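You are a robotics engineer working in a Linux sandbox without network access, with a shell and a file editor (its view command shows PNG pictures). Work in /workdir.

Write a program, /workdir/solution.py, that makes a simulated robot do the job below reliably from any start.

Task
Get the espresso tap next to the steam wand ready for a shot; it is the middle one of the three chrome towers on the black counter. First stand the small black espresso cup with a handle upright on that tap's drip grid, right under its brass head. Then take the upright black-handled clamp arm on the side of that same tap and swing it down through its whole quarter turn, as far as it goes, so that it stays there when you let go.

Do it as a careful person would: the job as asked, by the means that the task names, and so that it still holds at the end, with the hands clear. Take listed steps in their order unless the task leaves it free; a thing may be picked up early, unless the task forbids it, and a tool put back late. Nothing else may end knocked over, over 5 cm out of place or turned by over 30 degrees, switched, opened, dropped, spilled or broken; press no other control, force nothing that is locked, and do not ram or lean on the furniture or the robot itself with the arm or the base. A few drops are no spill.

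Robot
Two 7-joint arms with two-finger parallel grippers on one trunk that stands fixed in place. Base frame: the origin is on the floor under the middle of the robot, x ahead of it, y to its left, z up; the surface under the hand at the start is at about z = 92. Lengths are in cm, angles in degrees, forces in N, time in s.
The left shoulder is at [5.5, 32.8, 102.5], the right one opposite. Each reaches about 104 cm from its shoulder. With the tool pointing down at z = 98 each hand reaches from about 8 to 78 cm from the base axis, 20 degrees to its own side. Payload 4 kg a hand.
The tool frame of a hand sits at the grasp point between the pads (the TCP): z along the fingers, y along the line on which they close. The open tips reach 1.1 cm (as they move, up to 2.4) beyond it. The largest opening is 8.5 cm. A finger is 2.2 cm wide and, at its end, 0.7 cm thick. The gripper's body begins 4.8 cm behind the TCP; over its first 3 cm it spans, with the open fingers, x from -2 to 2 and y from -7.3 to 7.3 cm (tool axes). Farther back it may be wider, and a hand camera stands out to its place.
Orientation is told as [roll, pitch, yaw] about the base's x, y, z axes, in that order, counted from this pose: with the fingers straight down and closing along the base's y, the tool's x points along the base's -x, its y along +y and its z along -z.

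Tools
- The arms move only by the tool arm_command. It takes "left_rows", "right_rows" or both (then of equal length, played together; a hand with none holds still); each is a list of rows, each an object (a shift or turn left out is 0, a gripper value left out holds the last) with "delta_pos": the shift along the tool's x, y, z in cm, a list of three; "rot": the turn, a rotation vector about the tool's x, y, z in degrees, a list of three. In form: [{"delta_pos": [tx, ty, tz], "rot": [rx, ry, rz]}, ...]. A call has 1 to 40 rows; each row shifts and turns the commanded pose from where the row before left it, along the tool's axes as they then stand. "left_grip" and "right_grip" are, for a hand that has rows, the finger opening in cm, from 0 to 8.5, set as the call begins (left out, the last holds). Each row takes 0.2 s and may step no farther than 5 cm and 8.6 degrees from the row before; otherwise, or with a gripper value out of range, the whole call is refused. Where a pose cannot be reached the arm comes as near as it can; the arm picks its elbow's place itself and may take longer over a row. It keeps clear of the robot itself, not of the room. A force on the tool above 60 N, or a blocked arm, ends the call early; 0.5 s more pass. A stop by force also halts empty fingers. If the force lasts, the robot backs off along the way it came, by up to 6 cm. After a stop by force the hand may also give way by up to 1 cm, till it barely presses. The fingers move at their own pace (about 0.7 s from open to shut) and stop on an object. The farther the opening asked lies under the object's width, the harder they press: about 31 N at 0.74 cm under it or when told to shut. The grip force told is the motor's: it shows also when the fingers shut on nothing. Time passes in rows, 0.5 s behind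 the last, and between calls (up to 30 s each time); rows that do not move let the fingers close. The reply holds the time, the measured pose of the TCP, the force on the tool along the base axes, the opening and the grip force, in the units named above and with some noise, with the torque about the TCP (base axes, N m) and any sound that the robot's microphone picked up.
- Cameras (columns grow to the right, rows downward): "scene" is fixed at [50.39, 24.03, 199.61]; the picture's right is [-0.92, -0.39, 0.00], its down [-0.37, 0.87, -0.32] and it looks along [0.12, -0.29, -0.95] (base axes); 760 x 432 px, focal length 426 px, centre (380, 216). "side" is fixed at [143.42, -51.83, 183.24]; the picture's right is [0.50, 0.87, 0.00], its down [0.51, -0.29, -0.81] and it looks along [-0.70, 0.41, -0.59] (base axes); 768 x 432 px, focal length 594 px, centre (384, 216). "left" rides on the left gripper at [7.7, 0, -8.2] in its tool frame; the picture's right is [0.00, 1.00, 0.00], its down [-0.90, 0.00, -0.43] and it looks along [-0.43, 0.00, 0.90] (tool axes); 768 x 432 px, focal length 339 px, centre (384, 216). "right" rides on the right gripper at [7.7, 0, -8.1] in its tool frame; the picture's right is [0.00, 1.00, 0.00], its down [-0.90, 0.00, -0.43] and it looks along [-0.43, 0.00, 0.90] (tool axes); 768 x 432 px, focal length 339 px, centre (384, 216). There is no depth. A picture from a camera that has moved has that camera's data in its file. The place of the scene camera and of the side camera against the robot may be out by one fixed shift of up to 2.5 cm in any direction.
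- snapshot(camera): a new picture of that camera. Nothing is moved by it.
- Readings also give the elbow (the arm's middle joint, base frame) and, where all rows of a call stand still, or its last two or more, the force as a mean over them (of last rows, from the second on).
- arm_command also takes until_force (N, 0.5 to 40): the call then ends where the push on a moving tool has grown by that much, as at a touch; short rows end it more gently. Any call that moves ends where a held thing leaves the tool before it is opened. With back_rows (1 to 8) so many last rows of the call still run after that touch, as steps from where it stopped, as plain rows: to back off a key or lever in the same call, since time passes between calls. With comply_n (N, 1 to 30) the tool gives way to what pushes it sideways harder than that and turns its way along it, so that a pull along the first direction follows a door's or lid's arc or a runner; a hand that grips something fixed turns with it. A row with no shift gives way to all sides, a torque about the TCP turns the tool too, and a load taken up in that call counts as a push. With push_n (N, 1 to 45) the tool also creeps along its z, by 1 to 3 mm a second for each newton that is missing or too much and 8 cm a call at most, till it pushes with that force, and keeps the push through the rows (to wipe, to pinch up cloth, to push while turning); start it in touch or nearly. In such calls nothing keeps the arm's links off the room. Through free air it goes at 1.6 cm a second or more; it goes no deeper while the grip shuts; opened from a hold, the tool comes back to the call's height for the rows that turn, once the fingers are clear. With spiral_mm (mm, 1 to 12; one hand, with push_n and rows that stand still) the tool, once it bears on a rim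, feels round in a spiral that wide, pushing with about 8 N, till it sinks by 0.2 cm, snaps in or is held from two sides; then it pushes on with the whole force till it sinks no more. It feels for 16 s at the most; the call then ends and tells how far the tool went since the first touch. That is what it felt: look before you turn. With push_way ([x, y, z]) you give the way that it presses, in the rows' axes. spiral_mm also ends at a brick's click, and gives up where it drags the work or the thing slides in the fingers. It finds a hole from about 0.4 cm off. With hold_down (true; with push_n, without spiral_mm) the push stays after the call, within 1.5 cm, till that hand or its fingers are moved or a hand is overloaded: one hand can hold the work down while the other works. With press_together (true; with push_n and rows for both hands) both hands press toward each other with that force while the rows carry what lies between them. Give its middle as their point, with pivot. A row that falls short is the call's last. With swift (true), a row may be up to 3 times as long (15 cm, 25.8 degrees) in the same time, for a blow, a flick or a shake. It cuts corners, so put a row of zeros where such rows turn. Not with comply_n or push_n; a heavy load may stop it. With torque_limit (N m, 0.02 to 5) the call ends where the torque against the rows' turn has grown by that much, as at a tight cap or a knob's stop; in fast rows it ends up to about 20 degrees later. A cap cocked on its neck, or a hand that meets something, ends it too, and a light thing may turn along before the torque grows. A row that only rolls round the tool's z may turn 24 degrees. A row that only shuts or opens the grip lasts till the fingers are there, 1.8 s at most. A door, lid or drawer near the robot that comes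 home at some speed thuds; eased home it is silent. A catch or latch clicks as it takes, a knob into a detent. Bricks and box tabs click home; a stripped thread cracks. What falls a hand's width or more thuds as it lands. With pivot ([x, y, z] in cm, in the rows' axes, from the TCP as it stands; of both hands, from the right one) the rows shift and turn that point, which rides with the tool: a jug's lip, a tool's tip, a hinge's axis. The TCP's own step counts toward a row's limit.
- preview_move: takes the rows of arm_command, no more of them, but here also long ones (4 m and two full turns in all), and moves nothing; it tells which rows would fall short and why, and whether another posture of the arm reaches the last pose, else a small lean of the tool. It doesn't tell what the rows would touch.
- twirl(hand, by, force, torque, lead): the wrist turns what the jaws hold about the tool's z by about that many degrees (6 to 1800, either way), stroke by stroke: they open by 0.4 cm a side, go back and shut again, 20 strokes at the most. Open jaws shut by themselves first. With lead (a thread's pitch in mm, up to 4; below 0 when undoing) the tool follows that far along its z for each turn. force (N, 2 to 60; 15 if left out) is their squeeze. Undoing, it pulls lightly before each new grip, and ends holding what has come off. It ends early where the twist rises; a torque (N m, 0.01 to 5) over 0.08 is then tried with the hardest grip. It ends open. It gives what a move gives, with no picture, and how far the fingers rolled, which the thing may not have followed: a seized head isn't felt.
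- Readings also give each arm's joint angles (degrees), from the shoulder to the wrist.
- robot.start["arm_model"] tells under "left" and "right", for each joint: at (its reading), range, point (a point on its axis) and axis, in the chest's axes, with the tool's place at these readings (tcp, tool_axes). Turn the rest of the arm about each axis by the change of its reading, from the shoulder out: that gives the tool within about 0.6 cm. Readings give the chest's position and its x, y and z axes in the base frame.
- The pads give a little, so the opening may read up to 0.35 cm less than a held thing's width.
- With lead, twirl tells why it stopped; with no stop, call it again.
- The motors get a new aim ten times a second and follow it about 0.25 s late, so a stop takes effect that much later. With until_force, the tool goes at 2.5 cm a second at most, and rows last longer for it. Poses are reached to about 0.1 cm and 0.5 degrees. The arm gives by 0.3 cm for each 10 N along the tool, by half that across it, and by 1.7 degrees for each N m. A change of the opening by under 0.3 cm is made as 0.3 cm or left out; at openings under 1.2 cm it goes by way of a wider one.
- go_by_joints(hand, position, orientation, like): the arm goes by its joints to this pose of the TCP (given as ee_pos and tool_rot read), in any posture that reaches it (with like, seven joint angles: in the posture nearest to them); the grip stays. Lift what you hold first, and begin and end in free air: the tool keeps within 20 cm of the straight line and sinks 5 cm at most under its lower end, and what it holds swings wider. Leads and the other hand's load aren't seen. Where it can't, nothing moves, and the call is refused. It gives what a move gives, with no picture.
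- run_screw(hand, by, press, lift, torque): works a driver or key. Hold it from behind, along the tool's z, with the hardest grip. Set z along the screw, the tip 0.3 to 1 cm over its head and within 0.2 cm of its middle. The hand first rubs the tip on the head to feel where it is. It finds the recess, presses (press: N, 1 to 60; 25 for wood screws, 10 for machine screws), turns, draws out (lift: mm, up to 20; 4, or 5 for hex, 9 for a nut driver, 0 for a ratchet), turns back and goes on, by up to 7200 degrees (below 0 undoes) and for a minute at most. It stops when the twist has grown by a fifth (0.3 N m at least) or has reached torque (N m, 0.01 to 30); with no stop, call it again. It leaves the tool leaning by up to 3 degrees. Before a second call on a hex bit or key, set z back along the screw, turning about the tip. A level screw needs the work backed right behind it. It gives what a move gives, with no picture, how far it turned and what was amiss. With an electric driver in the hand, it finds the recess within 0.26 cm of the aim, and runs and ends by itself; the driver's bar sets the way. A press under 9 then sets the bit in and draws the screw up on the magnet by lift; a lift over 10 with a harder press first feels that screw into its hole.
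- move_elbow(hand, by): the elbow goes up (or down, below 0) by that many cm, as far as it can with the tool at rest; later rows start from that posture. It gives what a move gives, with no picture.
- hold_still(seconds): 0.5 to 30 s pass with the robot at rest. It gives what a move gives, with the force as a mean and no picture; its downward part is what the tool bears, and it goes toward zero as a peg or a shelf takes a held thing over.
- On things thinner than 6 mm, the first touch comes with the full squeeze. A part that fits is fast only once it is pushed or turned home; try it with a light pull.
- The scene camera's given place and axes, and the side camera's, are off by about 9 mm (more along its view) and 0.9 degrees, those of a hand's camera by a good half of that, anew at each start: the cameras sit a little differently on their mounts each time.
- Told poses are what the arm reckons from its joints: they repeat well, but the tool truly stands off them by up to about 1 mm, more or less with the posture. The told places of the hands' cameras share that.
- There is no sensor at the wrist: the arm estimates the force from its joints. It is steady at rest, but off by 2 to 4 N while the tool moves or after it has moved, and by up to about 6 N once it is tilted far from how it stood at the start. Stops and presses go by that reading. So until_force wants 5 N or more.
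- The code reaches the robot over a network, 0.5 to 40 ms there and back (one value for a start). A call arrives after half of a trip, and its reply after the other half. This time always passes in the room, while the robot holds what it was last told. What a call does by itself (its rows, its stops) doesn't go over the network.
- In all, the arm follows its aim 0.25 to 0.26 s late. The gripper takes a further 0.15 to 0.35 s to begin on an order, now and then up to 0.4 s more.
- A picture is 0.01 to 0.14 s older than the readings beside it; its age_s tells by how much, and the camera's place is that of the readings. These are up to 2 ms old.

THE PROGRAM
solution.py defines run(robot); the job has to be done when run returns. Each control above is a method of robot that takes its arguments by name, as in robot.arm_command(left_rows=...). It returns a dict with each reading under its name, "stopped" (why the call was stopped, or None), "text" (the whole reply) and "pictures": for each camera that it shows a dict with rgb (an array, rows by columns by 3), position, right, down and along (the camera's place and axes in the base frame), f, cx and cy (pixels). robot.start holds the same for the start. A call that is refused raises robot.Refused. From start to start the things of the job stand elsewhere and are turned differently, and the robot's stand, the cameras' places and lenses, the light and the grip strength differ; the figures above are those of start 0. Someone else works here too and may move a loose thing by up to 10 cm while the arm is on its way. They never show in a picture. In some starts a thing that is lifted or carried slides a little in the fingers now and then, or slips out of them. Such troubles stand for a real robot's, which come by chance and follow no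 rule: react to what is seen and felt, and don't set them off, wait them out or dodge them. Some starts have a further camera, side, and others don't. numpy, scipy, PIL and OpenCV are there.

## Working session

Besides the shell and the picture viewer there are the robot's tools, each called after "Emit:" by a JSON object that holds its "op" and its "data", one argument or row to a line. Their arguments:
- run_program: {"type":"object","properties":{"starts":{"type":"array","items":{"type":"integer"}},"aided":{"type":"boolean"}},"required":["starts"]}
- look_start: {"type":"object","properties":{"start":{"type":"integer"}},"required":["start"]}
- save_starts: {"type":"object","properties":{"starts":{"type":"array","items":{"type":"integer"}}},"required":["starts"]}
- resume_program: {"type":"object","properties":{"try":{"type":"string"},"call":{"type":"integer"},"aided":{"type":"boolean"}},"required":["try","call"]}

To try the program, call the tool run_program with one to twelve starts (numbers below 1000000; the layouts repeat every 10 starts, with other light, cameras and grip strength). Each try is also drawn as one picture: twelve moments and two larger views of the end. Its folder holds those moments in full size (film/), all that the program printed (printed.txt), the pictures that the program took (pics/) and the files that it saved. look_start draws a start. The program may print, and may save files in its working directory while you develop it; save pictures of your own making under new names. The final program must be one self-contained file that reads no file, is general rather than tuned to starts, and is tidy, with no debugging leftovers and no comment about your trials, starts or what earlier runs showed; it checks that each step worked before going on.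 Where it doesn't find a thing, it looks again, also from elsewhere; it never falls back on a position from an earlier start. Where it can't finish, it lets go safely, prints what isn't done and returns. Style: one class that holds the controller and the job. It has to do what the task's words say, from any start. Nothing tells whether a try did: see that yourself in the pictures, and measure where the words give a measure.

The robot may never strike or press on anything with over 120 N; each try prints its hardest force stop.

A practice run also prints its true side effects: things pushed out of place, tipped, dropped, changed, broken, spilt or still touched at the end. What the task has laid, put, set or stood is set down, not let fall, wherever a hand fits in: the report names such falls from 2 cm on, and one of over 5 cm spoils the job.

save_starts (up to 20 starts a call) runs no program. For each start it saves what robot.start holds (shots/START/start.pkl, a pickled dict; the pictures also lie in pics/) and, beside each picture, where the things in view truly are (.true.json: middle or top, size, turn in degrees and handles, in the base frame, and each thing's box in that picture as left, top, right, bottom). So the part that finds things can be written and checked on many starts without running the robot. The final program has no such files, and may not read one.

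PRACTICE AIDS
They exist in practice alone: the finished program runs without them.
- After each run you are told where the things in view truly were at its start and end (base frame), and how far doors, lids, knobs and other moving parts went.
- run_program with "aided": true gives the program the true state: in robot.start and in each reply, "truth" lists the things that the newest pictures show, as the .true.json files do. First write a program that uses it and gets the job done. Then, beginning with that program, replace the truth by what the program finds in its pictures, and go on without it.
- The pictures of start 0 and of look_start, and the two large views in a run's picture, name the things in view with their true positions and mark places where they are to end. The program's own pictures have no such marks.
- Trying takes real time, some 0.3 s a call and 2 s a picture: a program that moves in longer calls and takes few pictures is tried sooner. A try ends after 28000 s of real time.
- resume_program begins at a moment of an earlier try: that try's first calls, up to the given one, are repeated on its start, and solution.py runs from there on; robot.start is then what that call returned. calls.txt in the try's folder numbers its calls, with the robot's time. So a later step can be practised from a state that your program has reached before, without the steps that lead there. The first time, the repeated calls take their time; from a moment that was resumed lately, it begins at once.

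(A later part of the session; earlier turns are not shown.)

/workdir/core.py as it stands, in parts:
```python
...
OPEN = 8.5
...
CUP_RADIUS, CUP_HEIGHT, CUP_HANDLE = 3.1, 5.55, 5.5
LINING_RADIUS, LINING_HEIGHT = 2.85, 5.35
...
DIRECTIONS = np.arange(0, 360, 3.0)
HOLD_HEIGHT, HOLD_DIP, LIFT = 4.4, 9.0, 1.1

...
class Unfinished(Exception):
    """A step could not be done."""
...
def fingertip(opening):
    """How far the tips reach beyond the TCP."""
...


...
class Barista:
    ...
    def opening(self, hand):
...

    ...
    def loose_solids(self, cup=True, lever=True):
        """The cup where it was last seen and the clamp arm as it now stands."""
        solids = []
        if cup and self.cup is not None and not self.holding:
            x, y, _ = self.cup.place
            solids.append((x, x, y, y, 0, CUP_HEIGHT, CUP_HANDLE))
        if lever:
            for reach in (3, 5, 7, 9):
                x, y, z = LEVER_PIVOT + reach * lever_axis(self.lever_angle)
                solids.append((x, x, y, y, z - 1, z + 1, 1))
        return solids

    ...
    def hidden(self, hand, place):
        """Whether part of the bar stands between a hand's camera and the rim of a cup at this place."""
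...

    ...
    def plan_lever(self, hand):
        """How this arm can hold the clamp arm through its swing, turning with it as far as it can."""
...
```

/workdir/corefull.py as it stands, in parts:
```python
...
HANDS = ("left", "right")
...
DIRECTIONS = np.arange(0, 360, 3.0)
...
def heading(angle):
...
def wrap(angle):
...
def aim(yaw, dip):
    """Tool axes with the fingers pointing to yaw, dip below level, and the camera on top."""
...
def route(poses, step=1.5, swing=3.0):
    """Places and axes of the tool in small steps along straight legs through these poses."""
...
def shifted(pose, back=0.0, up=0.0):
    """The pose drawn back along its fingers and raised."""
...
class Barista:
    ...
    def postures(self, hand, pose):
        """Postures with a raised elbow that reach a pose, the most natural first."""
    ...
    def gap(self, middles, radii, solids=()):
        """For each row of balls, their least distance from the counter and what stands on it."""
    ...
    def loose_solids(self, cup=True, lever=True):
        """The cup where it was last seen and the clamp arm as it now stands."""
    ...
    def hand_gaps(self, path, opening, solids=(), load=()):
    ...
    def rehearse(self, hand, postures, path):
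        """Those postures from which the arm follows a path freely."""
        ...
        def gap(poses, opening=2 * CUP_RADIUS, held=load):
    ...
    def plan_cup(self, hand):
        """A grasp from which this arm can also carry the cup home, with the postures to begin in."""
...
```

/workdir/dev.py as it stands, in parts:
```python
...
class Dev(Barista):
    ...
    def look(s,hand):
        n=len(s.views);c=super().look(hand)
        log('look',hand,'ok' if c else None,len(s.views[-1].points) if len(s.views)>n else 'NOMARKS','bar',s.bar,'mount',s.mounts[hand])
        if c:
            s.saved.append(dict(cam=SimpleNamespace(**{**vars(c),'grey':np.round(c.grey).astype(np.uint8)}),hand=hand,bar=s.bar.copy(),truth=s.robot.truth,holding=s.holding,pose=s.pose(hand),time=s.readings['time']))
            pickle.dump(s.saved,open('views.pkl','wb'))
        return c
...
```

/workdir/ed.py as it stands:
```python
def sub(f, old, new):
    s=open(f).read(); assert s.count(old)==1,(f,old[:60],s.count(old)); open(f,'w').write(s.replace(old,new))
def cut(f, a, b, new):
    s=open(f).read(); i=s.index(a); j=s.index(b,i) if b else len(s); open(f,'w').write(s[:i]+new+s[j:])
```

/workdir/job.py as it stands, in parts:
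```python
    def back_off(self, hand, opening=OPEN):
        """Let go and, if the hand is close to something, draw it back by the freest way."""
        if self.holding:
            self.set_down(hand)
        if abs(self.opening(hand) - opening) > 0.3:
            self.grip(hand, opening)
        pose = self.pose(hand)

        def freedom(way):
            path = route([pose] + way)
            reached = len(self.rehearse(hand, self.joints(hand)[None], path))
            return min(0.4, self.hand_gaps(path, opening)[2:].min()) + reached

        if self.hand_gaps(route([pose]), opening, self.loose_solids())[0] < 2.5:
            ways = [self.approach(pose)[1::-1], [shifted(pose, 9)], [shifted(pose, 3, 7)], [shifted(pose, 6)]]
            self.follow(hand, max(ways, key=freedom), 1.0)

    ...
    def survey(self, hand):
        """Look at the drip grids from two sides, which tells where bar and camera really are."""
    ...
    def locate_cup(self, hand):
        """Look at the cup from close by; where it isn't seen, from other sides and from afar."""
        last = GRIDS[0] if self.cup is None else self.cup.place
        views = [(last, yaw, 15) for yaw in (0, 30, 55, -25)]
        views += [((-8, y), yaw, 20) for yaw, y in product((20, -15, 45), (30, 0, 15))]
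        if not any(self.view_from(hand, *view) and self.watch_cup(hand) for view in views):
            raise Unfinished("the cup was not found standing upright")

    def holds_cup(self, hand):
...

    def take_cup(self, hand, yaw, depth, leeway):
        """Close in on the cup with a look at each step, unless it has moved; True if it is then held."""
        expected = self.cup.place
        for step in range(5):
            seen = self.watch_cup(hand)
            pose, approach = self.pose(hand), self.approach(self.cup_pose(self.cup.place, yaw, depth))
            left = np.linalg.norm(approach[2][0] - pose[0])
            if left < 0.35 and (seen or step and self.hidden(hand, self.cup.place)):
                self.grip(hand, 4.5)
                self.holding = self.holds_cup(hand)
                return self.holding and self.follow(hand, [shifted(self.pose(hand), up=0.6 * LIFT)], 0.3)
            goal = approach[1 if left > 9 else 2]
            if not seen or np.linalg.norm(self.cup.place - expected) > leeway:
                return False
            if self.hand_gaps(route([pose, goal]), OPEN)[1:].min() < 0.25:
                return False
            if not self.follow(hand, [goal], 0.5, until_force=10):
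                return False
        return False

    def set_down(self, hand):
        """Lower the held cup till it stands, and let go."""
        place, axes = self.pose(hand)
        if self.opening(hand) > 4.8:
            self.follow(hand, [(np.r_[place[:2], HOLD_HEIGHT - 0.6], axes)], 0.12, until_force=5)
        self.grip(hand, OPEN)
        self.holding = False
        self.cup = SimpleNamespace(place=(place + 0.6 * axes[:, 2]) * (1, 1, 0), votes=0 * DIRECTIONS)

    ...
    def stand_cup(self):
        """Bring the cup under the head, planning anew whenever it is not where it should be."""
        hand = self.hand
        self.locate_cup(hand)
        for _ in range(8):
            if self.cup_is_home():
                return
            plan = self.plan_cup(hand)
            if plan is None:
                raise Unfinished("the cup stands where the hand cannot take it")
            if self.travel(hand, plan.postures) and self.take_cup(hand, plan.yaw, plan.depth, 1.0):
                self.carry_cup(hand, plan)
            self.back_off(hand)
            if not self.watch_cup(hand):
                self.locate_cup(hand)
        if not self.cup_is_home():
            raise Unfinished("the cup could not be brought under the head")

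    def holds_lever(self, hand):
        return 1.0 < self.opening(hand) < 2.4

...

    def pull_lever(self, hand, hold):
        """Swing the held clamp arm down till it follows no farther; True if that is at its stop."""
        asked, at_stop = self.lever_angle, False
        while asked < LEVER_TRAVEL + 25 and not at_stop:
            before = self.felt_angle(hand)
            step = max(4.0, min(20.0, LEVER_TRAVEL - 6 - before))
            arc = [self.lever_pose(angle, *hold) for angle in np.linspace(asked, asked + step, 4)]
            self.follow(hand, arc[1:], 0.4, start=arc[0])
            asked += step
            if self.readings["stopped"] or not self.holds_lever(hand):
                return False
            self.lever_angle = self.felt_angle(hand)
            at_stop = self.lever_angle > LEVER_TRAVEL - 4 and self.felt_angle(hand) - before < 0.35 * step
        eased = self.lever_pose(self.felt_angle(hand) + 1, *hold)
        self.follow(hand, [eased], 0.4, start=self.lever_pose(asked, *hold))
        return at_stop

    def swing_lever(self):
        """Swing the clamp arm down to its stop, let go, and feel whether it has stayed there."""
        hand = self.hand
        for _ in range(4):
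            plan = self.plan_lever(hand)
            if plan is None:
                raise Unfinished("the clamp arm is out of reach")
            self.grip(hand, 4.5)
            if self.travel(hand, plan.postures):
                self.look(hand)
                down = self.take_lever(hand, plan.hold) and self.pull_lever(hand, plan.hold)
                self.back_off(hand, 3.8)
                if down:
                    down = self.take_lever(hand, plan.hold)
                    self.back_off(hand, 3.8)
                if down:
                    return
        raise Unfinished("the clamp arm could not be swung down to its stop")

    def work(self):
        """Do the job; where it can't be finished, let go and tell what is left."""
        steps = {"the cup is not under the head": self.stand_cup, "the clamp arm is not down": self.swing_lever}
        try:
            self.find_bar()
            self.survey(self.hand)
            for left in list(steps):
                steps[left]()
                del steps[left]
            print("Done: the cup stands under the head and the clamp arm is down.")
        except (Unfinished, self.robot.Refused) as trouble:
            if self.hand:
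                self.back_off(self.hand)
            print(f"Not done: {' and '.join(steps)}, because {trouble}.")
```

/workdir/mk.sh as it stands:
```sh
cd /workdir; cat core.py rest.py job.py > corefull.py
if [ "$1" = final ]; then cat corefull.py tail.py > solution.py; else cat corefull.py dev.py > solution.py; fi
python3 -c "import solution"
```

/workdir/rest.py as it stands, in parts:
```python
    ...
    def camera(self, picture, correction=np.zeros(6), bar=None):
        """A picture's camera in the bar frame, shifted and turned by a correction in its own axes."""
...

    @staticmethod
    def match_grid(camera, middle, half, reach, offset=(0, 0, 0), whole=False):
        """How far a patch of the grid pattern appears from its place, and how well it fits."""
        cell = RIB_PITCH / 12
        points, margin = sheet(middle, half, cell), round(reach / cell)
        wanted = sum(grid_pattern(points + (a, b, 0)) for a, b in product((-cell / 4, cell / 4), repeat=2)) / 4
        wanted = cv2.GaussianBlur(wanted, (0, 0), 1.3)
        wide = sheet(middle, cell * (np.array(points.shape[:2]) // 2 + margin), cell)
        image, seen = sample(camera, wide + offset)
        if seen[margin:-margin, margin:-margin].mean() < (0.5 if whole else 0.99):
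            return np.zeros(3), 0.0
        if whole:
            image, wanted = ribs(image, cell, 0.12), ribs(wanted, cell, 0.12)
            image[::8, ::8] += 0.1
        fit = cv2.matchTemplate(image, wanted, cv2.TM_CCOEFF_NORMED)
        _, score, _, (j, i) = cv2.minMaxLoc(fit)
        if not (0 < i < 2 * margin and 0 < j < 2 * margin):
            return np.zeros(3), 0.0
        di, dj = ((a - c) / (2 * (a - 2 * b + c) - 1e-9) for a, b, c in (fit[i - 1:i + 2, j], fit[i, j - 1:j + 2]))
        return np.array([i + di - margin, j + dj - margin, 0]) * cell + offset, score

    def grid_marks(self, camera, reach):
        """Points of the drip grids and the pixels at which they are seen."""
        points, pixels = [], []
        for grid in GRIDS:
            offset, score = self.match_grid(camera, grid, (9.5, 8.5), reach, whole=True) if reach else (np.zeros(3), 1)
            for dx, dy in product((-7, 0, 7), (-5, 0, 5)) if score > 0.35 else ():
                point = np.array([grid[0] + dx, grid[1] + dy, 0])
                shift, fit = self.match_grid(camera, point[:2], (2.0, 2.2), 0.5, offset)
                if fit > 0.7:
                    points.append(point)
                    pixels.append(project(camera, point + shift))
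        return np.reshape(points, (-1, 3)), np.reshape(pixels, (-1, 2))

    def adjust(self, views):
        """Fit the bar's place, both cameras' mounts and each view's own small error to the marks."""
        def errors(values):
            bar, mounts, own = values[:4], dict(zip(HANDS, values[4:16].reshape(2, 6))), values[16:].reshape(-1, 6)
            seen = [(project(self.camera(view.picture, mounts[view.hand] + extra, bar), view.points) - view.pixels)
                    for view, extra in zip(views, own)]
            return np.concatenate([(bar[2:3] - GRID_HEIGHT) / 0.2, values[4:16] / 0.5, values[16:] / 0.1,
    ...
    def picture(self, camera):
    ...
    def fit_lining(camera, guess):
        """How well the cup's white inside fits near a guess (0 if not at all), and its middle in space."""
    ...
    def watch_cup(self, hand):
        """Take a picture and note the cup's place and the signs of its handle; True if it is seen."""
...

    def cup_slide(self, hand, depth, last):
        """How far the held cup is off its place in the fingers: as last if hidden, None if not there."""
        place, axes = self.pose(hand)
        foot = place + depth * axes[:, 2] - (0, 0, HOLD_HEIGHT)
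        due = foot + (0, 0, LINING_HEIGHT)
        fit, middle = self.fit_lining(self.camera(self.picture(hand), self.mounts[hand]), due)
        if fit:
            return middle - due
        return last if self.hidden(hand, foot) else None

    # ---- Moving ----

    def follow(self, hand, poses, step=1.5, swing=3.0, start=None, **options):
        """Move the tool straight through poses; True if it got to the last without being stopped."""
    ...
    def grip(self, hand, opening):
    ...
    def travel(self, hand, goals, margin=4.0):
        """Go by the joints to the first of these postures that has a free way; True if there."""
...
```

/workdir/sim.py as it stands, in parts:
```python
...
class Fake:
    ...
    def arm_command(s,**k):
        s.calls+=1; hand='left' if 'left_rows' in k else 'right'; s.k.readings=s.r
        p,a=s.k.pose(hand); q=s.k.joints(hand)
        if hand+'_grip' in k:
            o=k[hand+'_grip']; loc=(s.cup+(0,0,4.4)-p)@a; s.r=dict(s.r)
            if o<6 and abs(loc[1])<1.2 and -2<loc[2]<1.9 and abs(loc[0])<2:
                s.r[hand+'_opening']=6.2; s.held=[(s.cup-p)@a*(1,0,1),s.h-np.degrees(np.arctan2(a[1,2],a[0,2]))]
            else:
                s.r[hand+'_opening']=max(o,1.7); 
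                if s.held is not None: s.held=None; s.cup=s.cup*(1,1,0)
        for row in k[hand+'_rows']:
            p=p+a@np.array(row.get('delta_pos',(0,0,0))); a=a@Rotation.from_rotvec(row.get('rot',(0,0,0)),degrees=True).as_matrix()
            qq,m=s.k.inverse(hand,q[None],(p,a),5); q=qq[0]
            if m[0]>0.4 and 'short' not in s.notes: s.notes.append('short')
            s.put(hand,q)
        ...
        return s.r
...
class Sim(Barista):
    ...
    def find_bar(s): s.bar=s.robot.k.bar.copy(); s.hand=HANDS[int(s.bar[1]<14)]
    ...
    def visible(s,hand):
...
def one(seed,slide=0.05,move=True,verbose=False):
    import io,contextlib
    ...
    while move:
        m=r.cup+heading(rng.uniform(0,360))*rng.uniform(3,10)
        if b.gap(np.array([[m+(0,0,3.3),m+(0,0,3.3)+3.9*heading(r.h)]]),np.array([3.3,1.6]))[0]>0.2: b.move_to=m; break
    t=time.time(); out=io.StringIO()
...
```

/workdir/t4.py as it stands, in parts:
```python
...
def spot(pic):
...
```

```bash
cd /workdir; grep CUP runs/011_start12/log.txt | sed -n '3,7p' | cut -c1-150; cat > cov.py <<'EOF'
from sim import *
from multiprocessing import Pool
def hp(place,yaw,dip,depth,up=0):
    h=max(4.4,5.3*np.cos(np.radians(dip))-8.35*np.sin(np.radians(dip))+.47)
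    return shifted((np.array([place[0],place[1],h]),aim(yaw,dip)),depth,up)
def case(seed):
    rng=np.random.default_rng(seed); r=Fake(seed%10,rng,0); b=Sim(r); b.find_bar()
    while True:
        m=r.cup+heading(rng.uniform(0,360))*rng.uniform(4,10)
        if b.gap(np.array([[m+(0,0,3.3),m+(0,0,3.3)+3.9*heading(r.h)]]),np.array([3.3,1.6]))[0]>0.2: break
    b.cup=SimpleNamespace(place=m,votes=-abs(wrap(DIRECTIONS-r.h))/30)
    if b.plan_cup(b.hand): return seed,m,r.h,'std'
    found=[]
    for hand in (b.hand,HANDS[b.hand=='left']):
        for dip in (9,3,18,28,45):
            for op in (8.5,7.4):
              ok=None
              for yaw,depth in product(range(-90,95,5),(1.0,1.4)):
                g=hp(m,yaw,dip,depth); ap=[shifted(g,9,2),shifted(g,5.5,.3),g]
                if b.hand_gaps(route(ap),op,b.loose_solids(cup=False)).min()>0.4 and len(b.rehearse(hand,b.postures(hand,ap[0]),route(ap))):
                    ok=yaw; break
              if ok is not None: found.append(f"{'same' if hand==b.hand else 'OTHER'}:d{dip}y{ok}{'n' if op<8 else ''}"); break
    return seed,m,r.h,' '.join(found) or 'NONE'
if __name__=='__main__':
    res=Pool(2).map(case,range(1000,1200),1)
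    for s,m,h,w in sorted(res,key=lambda r:r[0]%10):
        if w!='std': print(s%10,m[:2],h,w)
    print(sum(r[3]=='std' for r in res),sum(r[3]=='NONE' for r in res),len(res))
EOF
export OMP_NUM_THREADS=1 OPENBLAS_NUM_THREADS=1; time python3 cov.py
```

```text
CUP True (array([-1.46, 33.8 ]), -9.0, 0.1) [([77.7, 10.8, 95.1], 27.0, 0)]
CUP True (array([-1.47, 33.79]), -9.0, 0.1) [([77.7, 10.8, 95.1], 27.0, 0)]
CUP True (array([-3.56, 38.52]), -39.0, 0.3) [([75.4, 15.6, 95.1], 29.0, 0)]
CUP True (array([-3.67, 38.48]), -42.0, 0.6) [([75.4, 15.6, 95.1], 29.0, 0)]
CUP True (array([-3.7 , 38.49]), -45.0, 0.6) [([75.4, 15.6, 95.1], 29.0, 0)]
0 [ 6.4 42.2] -107 NONE
0 [ 5.  37.7] -107 OTHER:d3y0
0 [ 6.9 42.6] -107 NONE
0 [ 2.3 43.1] -107 same:d9y20 same:d3y15 OTHER:d9y0 OTHER:d3y15 OTHER:d18y0 OTHER:d28y0
0 [ 1.4 44.5] -107 same:d9y25 same:d3y20 OTHER:d9y15 OTHER:d3y15 OTHER:d18y15 OTHER:d28y15
0 [ 4.3 42.3] -107 OTHER:d28y-5
0 [ 7.6 36.5] -107 NONE
0 [ 4.3 44. ] -107 NONE
0 [ 2.9 44.7] -107 same:d9y30 same:d3y35 OTHER:d9y30 OTHER:d3y35 OTHER:d18y20
1 [ 2.  42.4] -142 same:d9y0 same:d3y0 same:d18y0 same:d28y-5
1 [ 5.6 37.7] -142 NONE
1 [ 6.1 34.3] -142 same:d3y10
1 [ 1.4 47.2] -142 same:d9y45n same:d3y45
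1 [ 5.6 35.6] -142 same:d3y20
1 [ 5.3 40.3] -142 same:d28y-15n
1 [ 4.3 35.1] -142 same:d9y0 same:d3y-10
1 [ 6.  31.9] -142 same:d3y0
1 [ 6.6 43.7] -142 NONE
1 [ 4.  44.2] -142 NONE
1 [ 6.3 43.4] -142 NONE
1 [ 6.5 43.7] -142 NONE
2 [-0.8 42.8] 27 same:d9y0 same:d3y0 same:d18y5 same:d28y0 same:d45y5n OTHER:d9y0 OTHER:d3y0 OTHER:d18y0 OTHER:d28y0 OTHER:d45y0
2 [ 4.8 34.5] 27 same:d9y15 same:d3y-15 OTHER:d9y15 OTHER:d3y-15
2 [ 5.3 33.6] 27 same:d9y10 same:d3y5 OTHER:d9y10 OTHER:d3y5
3 [-1.9 40.1] 74 OTHER:d9y-10 OTHER:d3y-5 OTHER:d18y-10 OTHER:d28y-20 OTHER:d45y-25
3 [ 4.4 34. ] 74 OTHER:d9y5 OTHER:d3y-15
3 [ 0.1 35.3] 74 same:d9y35 same:d3y35 OTHER:d9y-20 OTHER:d3y-10 OTHER:d18y-25 OTHER:d28y-25
3 [-0.1 41.5] 74 OTHER:d9y-5 OTHER:d3y0 OTHER:d18y-5 OTHER:d28y-10 OTHER:d45y-20
3 [-0.5 43.8] 74 OTHER:d9y10 OTHER:d3y10 OTHER:d18y10 OTHER:d28y10
3 [-2.1 40. ] 74 OTHER:d9y-10 OTHER:d3y-5 OTHER:d18y-10 OTHER:d28y-20 OTHER:d45y-25
3 [-0.4 41.7] 74 OTHER:d9y-5 OTHER:d3y0 OTHER:d18y-5 OTHER:d28y-5 OTHER:d45y-20
4 [ 6.3 35.9] 173 NONE
4 [ 5.9 36.6] 173 NONE
4 [ 1.8 42.6] 173 same:d9y0 same:d3y0 same:d18y0 same:d28y0 OTHER:d9y0 OTHER:d3y0 OTHER:d18y0 OTHER:d28y0
7 [ 7.3 38.3] 97 NONE
7 [ 5.2 37.8] 97 NONE
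9 [ 4.7 36. ] 48 same:d3y-10 OTHER:d3y-10
9 [ 4.9 32.7] 48 same:d9y5 same:d3y-5 OTHER:d9y5 OTHER:d3y-5
9 [ 6.3 39. ] 48 NONE
9 [ 5.9 36.5] 48 NONE
9 [ 3.6 42.8] 48 same:d9y25 same:d3y25 same:d18y10 same:d28y-5n OTHER:d9y25 OTHER:d3y25 OTHER:d18y10
9 [ 5.5 32.9] 48 same:d9y5 same:d3y5 OTHER:d9y5 OTHER:d3y5
158 15 200
real	1m45.981s
user	3m26.736s
sys	0m1.263s
```

```bash
cd /workdir; python3 - <<'EOF'
from ed import *
sub('core.py',"HOLD_HEIGHT, HOLD_DIP, LIFT = 4.4, 9.0, 1.1","HOLD_DIPS, LIFT = (9, 3, 20, 30), 1.1")
cut('core.py','    @staticmethod\n    def cup_pose','    @staticmethod\n    def lever_pose','''    @staticmethod
    def cup_pose(place, yaw, dip, depth, up=0.0):
        """The tool's pose, as low as its body allows, with a cup at this place depth beyond the TCP."""
        height = max(4.4, 5.77 - 0.15 * dip)
        return shifted((np.array([place[0], place[1], height]), aim(yaw, dip)), depth, up)

    @staticmethod
    def approach(grasp):
        """The poses from free air to a grasp on the cup."""
        return [shifted(grasp, 12, 3.5), shifted(grasp, 6.5, 0.5), grasp]

    def handle_room(self, yaw, depth):
        """The room to expect between the hand and the cup's handle, by all that was seen of it."""
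        odds = np.exp((self.cup.votes - self.cup.votes.max()) / 0.25)
        along, across, _ = heading(abs(wrap(DIRECTIONS - yaw))).T
        beyond = along * CUP_RADIUS - across * (fingertip(2 * CUP_RADIUS) - depth) - 0.5
        between = np.minimum(OPEN / 2 - 0.4 - across * CUP_HANDLE, 5.1 + depth + along * CUP_HANDLE)
        return odds @ np.where(along > 0, beyond, between).clip(-1, 0.7) / odds.sum()

    def grasps(self, dip):
        """Ways to take the cup from the side, as (yaw, depth), the roomiest first."""
        rated = []
        for yaw, depth in product(range(-70, 75, 5), (0.2, 0.6, 1.0, 1.4)):
            path = route(self.approach(self.cup_pose(self.cup.place, yaw, dip, depth)))
            gap = self.hand_gaps(path, OPEN, self.loose_solids(cup=False)).min()
            if gap > 0.42:
                rated.append((min(gap, 1.0) + self.handle_room(yaw, depth) - 0.5 * depth - abs(yaw - 20) / 400,
                              yaw, depth))
        return [way[1:] for way in sorted(rated, reverse=True)]

    def carries(self, yaw, dip, depth):
        """Low paths for the held cup: out, along the front and in under the head; lastly only out."""
        place, home = self.cup.place, (0, 0)
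        tcp, axes = self.cup_pose(place, yaw, dip, depth)
        handle = 3.9 * heading(DIRECTIONS[self.cup.votes.argmax()])
        load = [(*(place + part + (0, 0, 3.3) - tcp) @ axes, radius) for part, radius in ((0, 3.3), (handle, 1.6))]
        solids = self.loose_solids(cup=False)

        def at(spot, facing, lift=LIFT):
            return self.cup_pose(spot, facing, dip, depth, lift)

        def gap(poses, opening=2 * CUP_RADIUS, held=load):
            return min(1.0, self.hand_gaps(route(poses), opening, solids, held).min())

        def way_out(spot, facing, lane, lifts, slants):
            back = max(0, spot[0] - lane)
            return max(([at(spot, facing, lift), at((spot[0] - back, spot[1] - back * slant), facing, max(lift, LIFT))]
                        for lift, slant in product(lifts, np.tan(np.radians(slants)))), key=gap)

        slants = np.array([0.7, 0.35, 1, 0])
        exits = {lane: way_out(place, yaw, lane, (LIFT, 0.6 * LIFT), [*yaw * slants, 20, 40]) for lane in (-15, -18)}
        exits = {lane: leave for lane, leave in exits.items() if gap(leave) > 0.4}
        rated = []
        for facing in (-35, 35, 45, 55) if exits else ():
            free = gap(self.approach(at(home, facing, 0)), OPEN, ())
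            if np.linalg.norm(place) < 20:
                poses = [at(place, yaw), at(home, facing)]
                rated.append((min(free, gap(poses)), abs(facing - yaw) / 400, poses))
            for lane, leave in exits.items():
                enter = way_out(home, facing, lane, (LIFT,), facing * slants)[::-1]
                least = min(free, gap(leave), gap(enter))
                x, y, _ = (leave[1][0] + enter[0][0]) / 2
                for bend in (0, 25, -25):
                    poses = leave + [at((min(x, lane), y), (yaw + facing) / 2 + bend)] + enter
                    rated.append((least, abs(facing - yaw) / 400 + (abs(bend) - lane) / 100, poses))
        for least, _, poses in sorted(rated, key=lambda way: way[1] - way[0]):
            if least > 0.4 and (len(poses) == 2 or gap(poses[1:4]) > 0.7):
                yield poses
        if place[0] > -10:
            poses = way_out(place, yaw, -14, (LIFT, 0.6 * LIFT, 3.3), [*yaw * slants, 20, 40, -20])
            if gap(poses) > 0.4:
                yield poses

    def plan_cup(self, hand):
        """A grasp from which this arm can also carry the cup, with the postures to begin in."""
        for dip in HOLD_DIPS:
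            out_of_reach = set()
            for yaw, depth in self.grasps(dip):
                if yaw in out_of_reach:
                    continue
                approach = self.approach(self.cup_pose(self.cup.place, yaw, dip, depth))
                starts = self.rehearse(hand, self.postures(hand, approach[0]), route(approach))
                if not len(starts):
                    out_of_reach.add(yaw)
                    continue
                for poses in self.carries(yaw, dip, depth):
                    retreat = self.approach(shifted(poses[-1], up=-LIFT))[::-1]
                    able = self.rehearse(hand, starts, route(approach + poses + retreat, 2.5, 5))
                    if len(able):
                        return SimpleNamespace(yaw=yaw, hold=(dip, depth), carry=poses, postures=able)
                    out_of_reach.add(yaw)
        return None

''')
sub('core.py',"        self.holding = False\n","        self.seat = None  # where the held cup's foot is in the tool frame\n")
sub('core.py',"self.cup is not None and not self.holding","self.cup is not None and self.seat is None")
cut('rest.py','    def cup_slide(self','    # ---- Moving','''    def held_foot(self, hand):
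        place, axes = self.pose(hand)
        return place + axes @ self.seat

    def cup_slide(self, hand, last):
        """How far the held cup is off its seat in the fingers: as last if hidden, None if not there."""
        due = self.held_foot(hand) + (0, 0, LINING_HEIGHT)
        fit, middle = self.fit_lining(self.camera(self.picture(hand), self.mounts[hand]), due)
        if fit:
            return middle - due
        return last if self.hidden(hand, self.held_foot(hand)) else None

''')
sub('job.py',"        if self.holding:\n            self.set_down(hand)","        if self.seat is not None:\n            self.set_down(hand)")
cut('job.py','    def take_cup(self','    def holds_lever','''    def take_cup(self, hand, yaw, hold, leeway):
        """Close in on the cup with a look at each step, unless it has moved; True if it is then lifted."""
        expected = self.cup.place
        for step in range(5):
            seen = self.watch_cup(hand)
            pose, approach = self.pose(hand), self.approach(self.cup_pose(self.cup.place, yaw, *hold))
            left = np.linalg.norm(approach[2][0] - pose[0])
            if left < 0.35 and (seen or step and self.hidden(hand, self.cup.place)):
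                self.grip(hand, 4.5)
                if not self.holds_cup(hand):
                    return False
                self.seat = (self.cup.place - pose[0]) @ pose[1] * (1, 0, 1)
                return self.follow(hand, [shifted(pose, up=0.6 * LIFT)], 0.3)
            goal = approach[1 if left > 9 else 2]
            if not seen or np.linalg.norm(self.cup.place - expected) > leeway:
                return False
            if self.hand_gaps(route([pose, goal]), OPEN)[1:].min() < 0.25:
                return False
            if not self.follow(hand, [goal], 0.5, until_force=10):
                return False
        return False

    def set_down(self, hand):
        """Lower the held cup till it stands, and let go."""
        foot = self.held_foot(hand)
        if self.opening(hand) > 4.8:
            self.follow(hand, [shifted(self.pose(hand), up=-foot[2] - 0.6)], 0.12, until_force=5)
        self.grip(hand, OPEN)
        self.seat, self.cup = None, SimpleNamespace(place=foot * (1, 1, 0), votes=0 * DIRECTIONS)

    def carry_cup(self, hand, plan):
        """Carry the cup in short legs with a look after each; where it slides, take it anew."""
        slide = np.zeros(3)
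        for place, axes in list(zip(*route(plan.carry, 2.8, 12)))[1:]:
            if not self.follow(hand, [(place, axes)], 0.5, until_force=10):
                return
            slide = self.cup_slide(hand, slide)
            if slide is None or np.linalg.norm(slide) > 0.7 or not self.holds_cup(hand):
                slide = np.zeros(3)
                self.set_down(hand)
                if not self.take_cup(hand, np.degrees(np.arctan2(axes[1, 2], axes[0, 2])), plan.hold, 2.5):
                    return
        place, axes = self.pose(hand)
        miss = (self.held_foot(hand) + slide) * (1, 1, 0)
        path = route([(place, axes), (place - miss, axes)])
        if 0.2 < np.linalg.norm(miss) < 1.5 and self.hand_gaps(path, self.opening(hand)).min() > 0.4:
            self.follow(hand, [(place - miss, axes)], 0.3, until_force=10)

    def cup_is_home(self):
        return np.linalg.norm(self.cup.place) < 0.8

    def plan_for_either_arm(self, planner):
        """A plan for the arm in use or else, once that is parked, for the other one."""
        plan, other = planner(self.hand), HANDS[self.hand == "left"]
        if plan is None and planner(other) and self.travel(self.hand, [self.arms[self.hand].at]):
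            self.hand = other
            self.survey(other)
            plan = planner(other)
        return plan

    def stand_cup(self):
        """Bring the cup under the head, planning anew whenever it is not where it should be."""
        self.locate_cup(self.hand)
        for _ in range(10):
            if self.cup_is_home():
                return
            plan, hand = self.plan_for_either_arm(self.plan_cup), self.hand
            if plan is None:
                raise Unfinished("the cup stands where the hand cannot take it")
            if self.travel(hand, plan.postures) and self.take_cup(hand, plan.yaw, plan.hold, 1.0):
                self.carry_cup(hand, plan)
            self.back_off(hand)
            if not self.watch_cup(hand):
                self.locate_cup(hand)
        if not self.cup_is_home():
            raise Unfinished("the cup could not be brought under the head")

''')
sub('job.py','''        hand = self.hand
        for _ in range(4):
            plan = self.plan_lever(hand)
''','''        for _ in range(4):
            plan, hand = self.plan_for_either_arm(self.plan_lever), self.hand
''')
cut('sim.py','    def cup_slide(s','    def pull_lever','''    def cup_slide(s,hand,last):
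        return s.robot.cup-s.held_foot(hand) if s.visible(hand) else last if s.hidden(hand,s.held_foot(hand)) else None
''')
sub('sim.py',"rng.uniform(3,10)","rng.uniform(4,10)")
sub('sim.py',"abs(loc[0])<2:","abs(loc[0])<2.5:")
sub('dev.py',"holding=s.holding,","")
EOF
sh mk.sh; export OMP_NUM_THREADS=1 OPENBLAS_NUM_THREADS=1; time python3 sim.py 0 10 0 0 | cut -c1-110; time python3 sim.py 1000 1200 0.03 1 | cut -c1-170
```

```text
0 r to None h-107 end [0.1 0.1] slides 0 calls 58 hops 14 gap 0.31 [] cpu 2 
1 l to None h-142 end [ 0. -0.] slides 0 calls 65 hops 26 gap 0.44 [] cpu 3 
2 r to None h27 end [0. 0.] slides 0 calls 55 hops 13 gap 0.31 [] cpu 1 
3 r to None h74 end [0. 0.] slides 0 calls 62 hops 17 gap 0.31 [] cpu 2 
4 r to None h173 end [-0.  0.] slides 0 calls 54 hops 16 gap 0.38 [] cpu 2 
5 l to None h4 end [ 0. -0.] slides 0 calls 52 hops 13 gap 0.31 [] cpu 2 
6 l to None h115 end [ 0. -0.] slides 0 calls 64 hops 26 gap 0.38 [] cpu 2 
7 l to None h97 end [0. 0.] slides 0 calls 68 hops 24 gap 0.44 [] cpu 2 
8 l to None h-8 end [-0. -0.] slides 0 calls 61 hops 20 gap 0.31 [] cpu 2 
9 r to None h48 end [-0. -0.] slides 0 calls 70 hops 24 gap 0.31 [] cpu 2 
10 of 10
1010 r to [ 6.4 42.2] h-107 end [ 6.4 42.2] slides 0 calls 16 hops 15 gap 0.96 [] cpu 3 down, because the cup stands where the hand cannot take it.
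1021 l to [ 5.6 37.7] h-142 end [ 5.6 37.7] slides 0 calls 21 hops 21 gap 2.80 [] cpu 4 down, because the cup stands where the hand cannot take it.
1041 l to [ 6.1 34.3] h-142 end [ 6.1 34.3] slides 0 calls 21 hops 21 gap 2.80 [] cpu 4 down, because the cup stands where the hand cannot take it.
1044 r to [ 6.3 35.9] h173 end [ 6.3 35.9] slides 0 calls 9 hops 9 gap 6.35 [] cpu 2 down, because the cup stands where the hand cannot take it.
1054 r to [ 5.9 36.6] h173 end [ 5.9 36.6] slides 0 calls 9 hops 9 gap 6.35 [] cpu 2 down, because the cup stands where the hand cannot take it.
1060 r to [ 5.  37.7] h-107 end [ 5.  37.7] slides 0 calls 9 hops 8 gap 0.94 [] cpu 3 down, because the cup stands where the hand cannot take it.
1069 r to [ 2.1 38.5] h48 end [-0.  0.] slides 2 calls 81 hops 29 gap 0.04 [] cpu 3 
1070 r to [ 6.9 42.6] h-107 end [ 6.9 42.6] slides 0 calls 16 hops 15 gap 0.94 [] cpu 2 down, because the cup stands where the hand cannot take it.
1071 l to [ 1.4 47.2] h-142 end [ 1.4 47.2] slides 0 calls 21 hops 21 gap 2.80 [] cpu 3 down, because the cup stands where the hand cannot take it.
1081 l to [ 5.6 35.6] h-142 end [ 5.6 35.6] slides 0 calls 21 hops 21 gap 2.80 [] cpu 3 down, because the cup stands where the hand cannot take it.
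1089 r to [ 6.3 39. ] h48 end [ 6.3 39. ] slides 0 calls 20 hops 20 gap 3.17 [] cpu 3 down, because the cup stands where the hand cannot take it.
1091 l to [ 5.3 40.3] h-142 end [ 5.3 40.3] slides 0 calls 23 hops 23 gap 2.80 [] cpu 3 down, because the cup stands where the hand cannot take it.
1099 r to [ 5.9 36.5] h48 end [ 5.9 36.5] slides 0 calls 20 hops 20 gap 3.24 [] cpu 3 down, because the cup stands where the hand cannot take it.
1121 l to [ 6.6 43.7] h-142 end [ 6.6 43.7] slides 0 calls 21 hops 21 gap 2.80 [] cpu 4 down, because the cup stands where the hand cannot take it.
1122 r to [ 5.3 33.6] h27 end [ 5.3 33.6] slides 0 calls 8 hops 8 gap 5.57 [] cpu 3 down, because the cup stands where the hand cannot take it.
1137 l to [ 7.3 38.3] h97 end [ 7.3 38.3] slides 0 calls 25 hops 25 gap 2.73 [] cpu 3 down, because the cup stands where the hand cannot take it.
1140 r to [ 4.3 42.3] h-107 end [ 4.3 42.3] slides 0 calls 9 hops 8 gap 0.98 [] cpu 2 down, because the cup stands where the hand cannot take it.
1141 l to [ 4.  44.2] h-142 end [ 4.  44.2] slides 0 calls 21 hops 21 gap 2.80 [] cpu 4 down, because the cup stands where the hand cannot take it.
1150 r to [ 7.6 36.5] h-107 end [ 7.6 36.5] slides 0 calls 10 hops 9 gap 0.96 [] cpu 2 down, because the cup stands where the hand cannot take it.
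1160 r to [ 4.3 44. ] h-107 end [ 4.3 44. ] slides 0 calls 10 hops 9 gap 0.96 [] cpu 2 down, because the cup stands where the hand cannot take it.
1177 l to [ 5.2 37.8] h97 end [ 5.2 37.8] slides 0 calls 25 hops 25 gap 2.73 [] cpu 3 down, because the cup stands where the hand cannot take it.
1179 r to [ 3.5 38.9] h48 end [-0.  0.] slides 3 calls 86 hops 29 gap -0.00 [] cpu 4 
1181 l to [ 6.3 43.4] h-142 end [ 6.3 43.4] slides 0 calls 21 hops 21 gap 2.80 [] cpu 4 down, because the cup stands where the hand cannot take it.
1191 l to [ 6.5 43.7] h-142 end [ 6.5 43.7] slides 0 calls 21 hops 21 gap 2.80 [] cpu 4 down, because the cup stands where the hand cannot take it.
1199 r to [ 5.5 32.9] h48 end [ 5.5 32.9] slides 0 calls 20 hops 20 gap 3.20 [] cpu 4 down, because the cup stands where the hand cannot take it.
177 of 200
real	0m11.473s
user	0m21.074s
sys	0m0.386s

real	4m41.678s
user	9m10.767s
sys	0m5.391s
```

```bash
cd /workdir; python3 - <<'EOF'
from ed import *
sub('job.py',"for yaw in (0, 30, 55, -25)]","for yaw in (25, 0, 55, -25)]")
cut('job.py','    def work(self',None,'''    def work(self):
        """Do the job; where it can't be finished, let go and tell what is left."""
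        steps = [(self.stand_cup, "standing the cup under the head"), (self.swing_lever, "swinging the clamp arm down"),
                 (self.stand_cup, "making sure that the cup still stands there")]
        try:
            self.find_bar()
            self.survey(self.hand)
            while steps:
                steps[0][0]()
                del steps[0]
            print("Done: the cup stands under the head and the clamp arm is down.")
        except (Unfinished, self.robot.Refused) as trouble:
            if self.hand:
                self.back_off(self.hand)
            print(f"Not done: {'; '.join(name for _, name in steps)}. Reason: {trouble}.")
''')
EOF
sh mk.sh; export OMP_NUM_THREADS=1 OPENBLAS_NUM_THREADS=1; time python3 sim.py 0 10 0 0 | cut -c1-110
```

```text
0 r to None h-107 end [0.1 0.1] slides 0 calls 59 hops 15 gap 0.31 [] cpu 2 
1 l to None h-142 end [ 0. -0.] slides 0 calls 64 hops 25 gap 0.44 [] cpu 3 
2 r to None h27 end [0. 0.] slides 0 calls 57 hops 15 gap 0.31 [] cpu 1 
3 r to None h74 end [0. 0.] slides 0 calls 64 hops 19 gap 0.31 [] cpu 3 
4 r to None h173 end [-0.  0.] slides 0 calls 56 hops 18 gap 0.38 [] cpu 2 
5 l to None h4 end [ 0. -0.] slides 0 calls 54 hops 15 gap 0.31 [] cpu 2 
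6 l to None h115 end [ 0. -0.] slides 0 calls 67 hops 29 gap 0.38 [] cpu 3 
7 l to None h97 end [0. 0.] slides 0 calls 66 hops 22 gap 0.44 [] cpu 2 
8 l to None h-8 end [-0. -0.] slides 0 calls 59 hops 18 gap 0.31 [] cpu 2 
9 r to None h48 end [-0. -0.] slides 0 calls 68 hops 22 gap 0.31 [] cpu 2 
10 of 10
real	0m12.173s
user	0m22.059s
sys	0m0.480s
```

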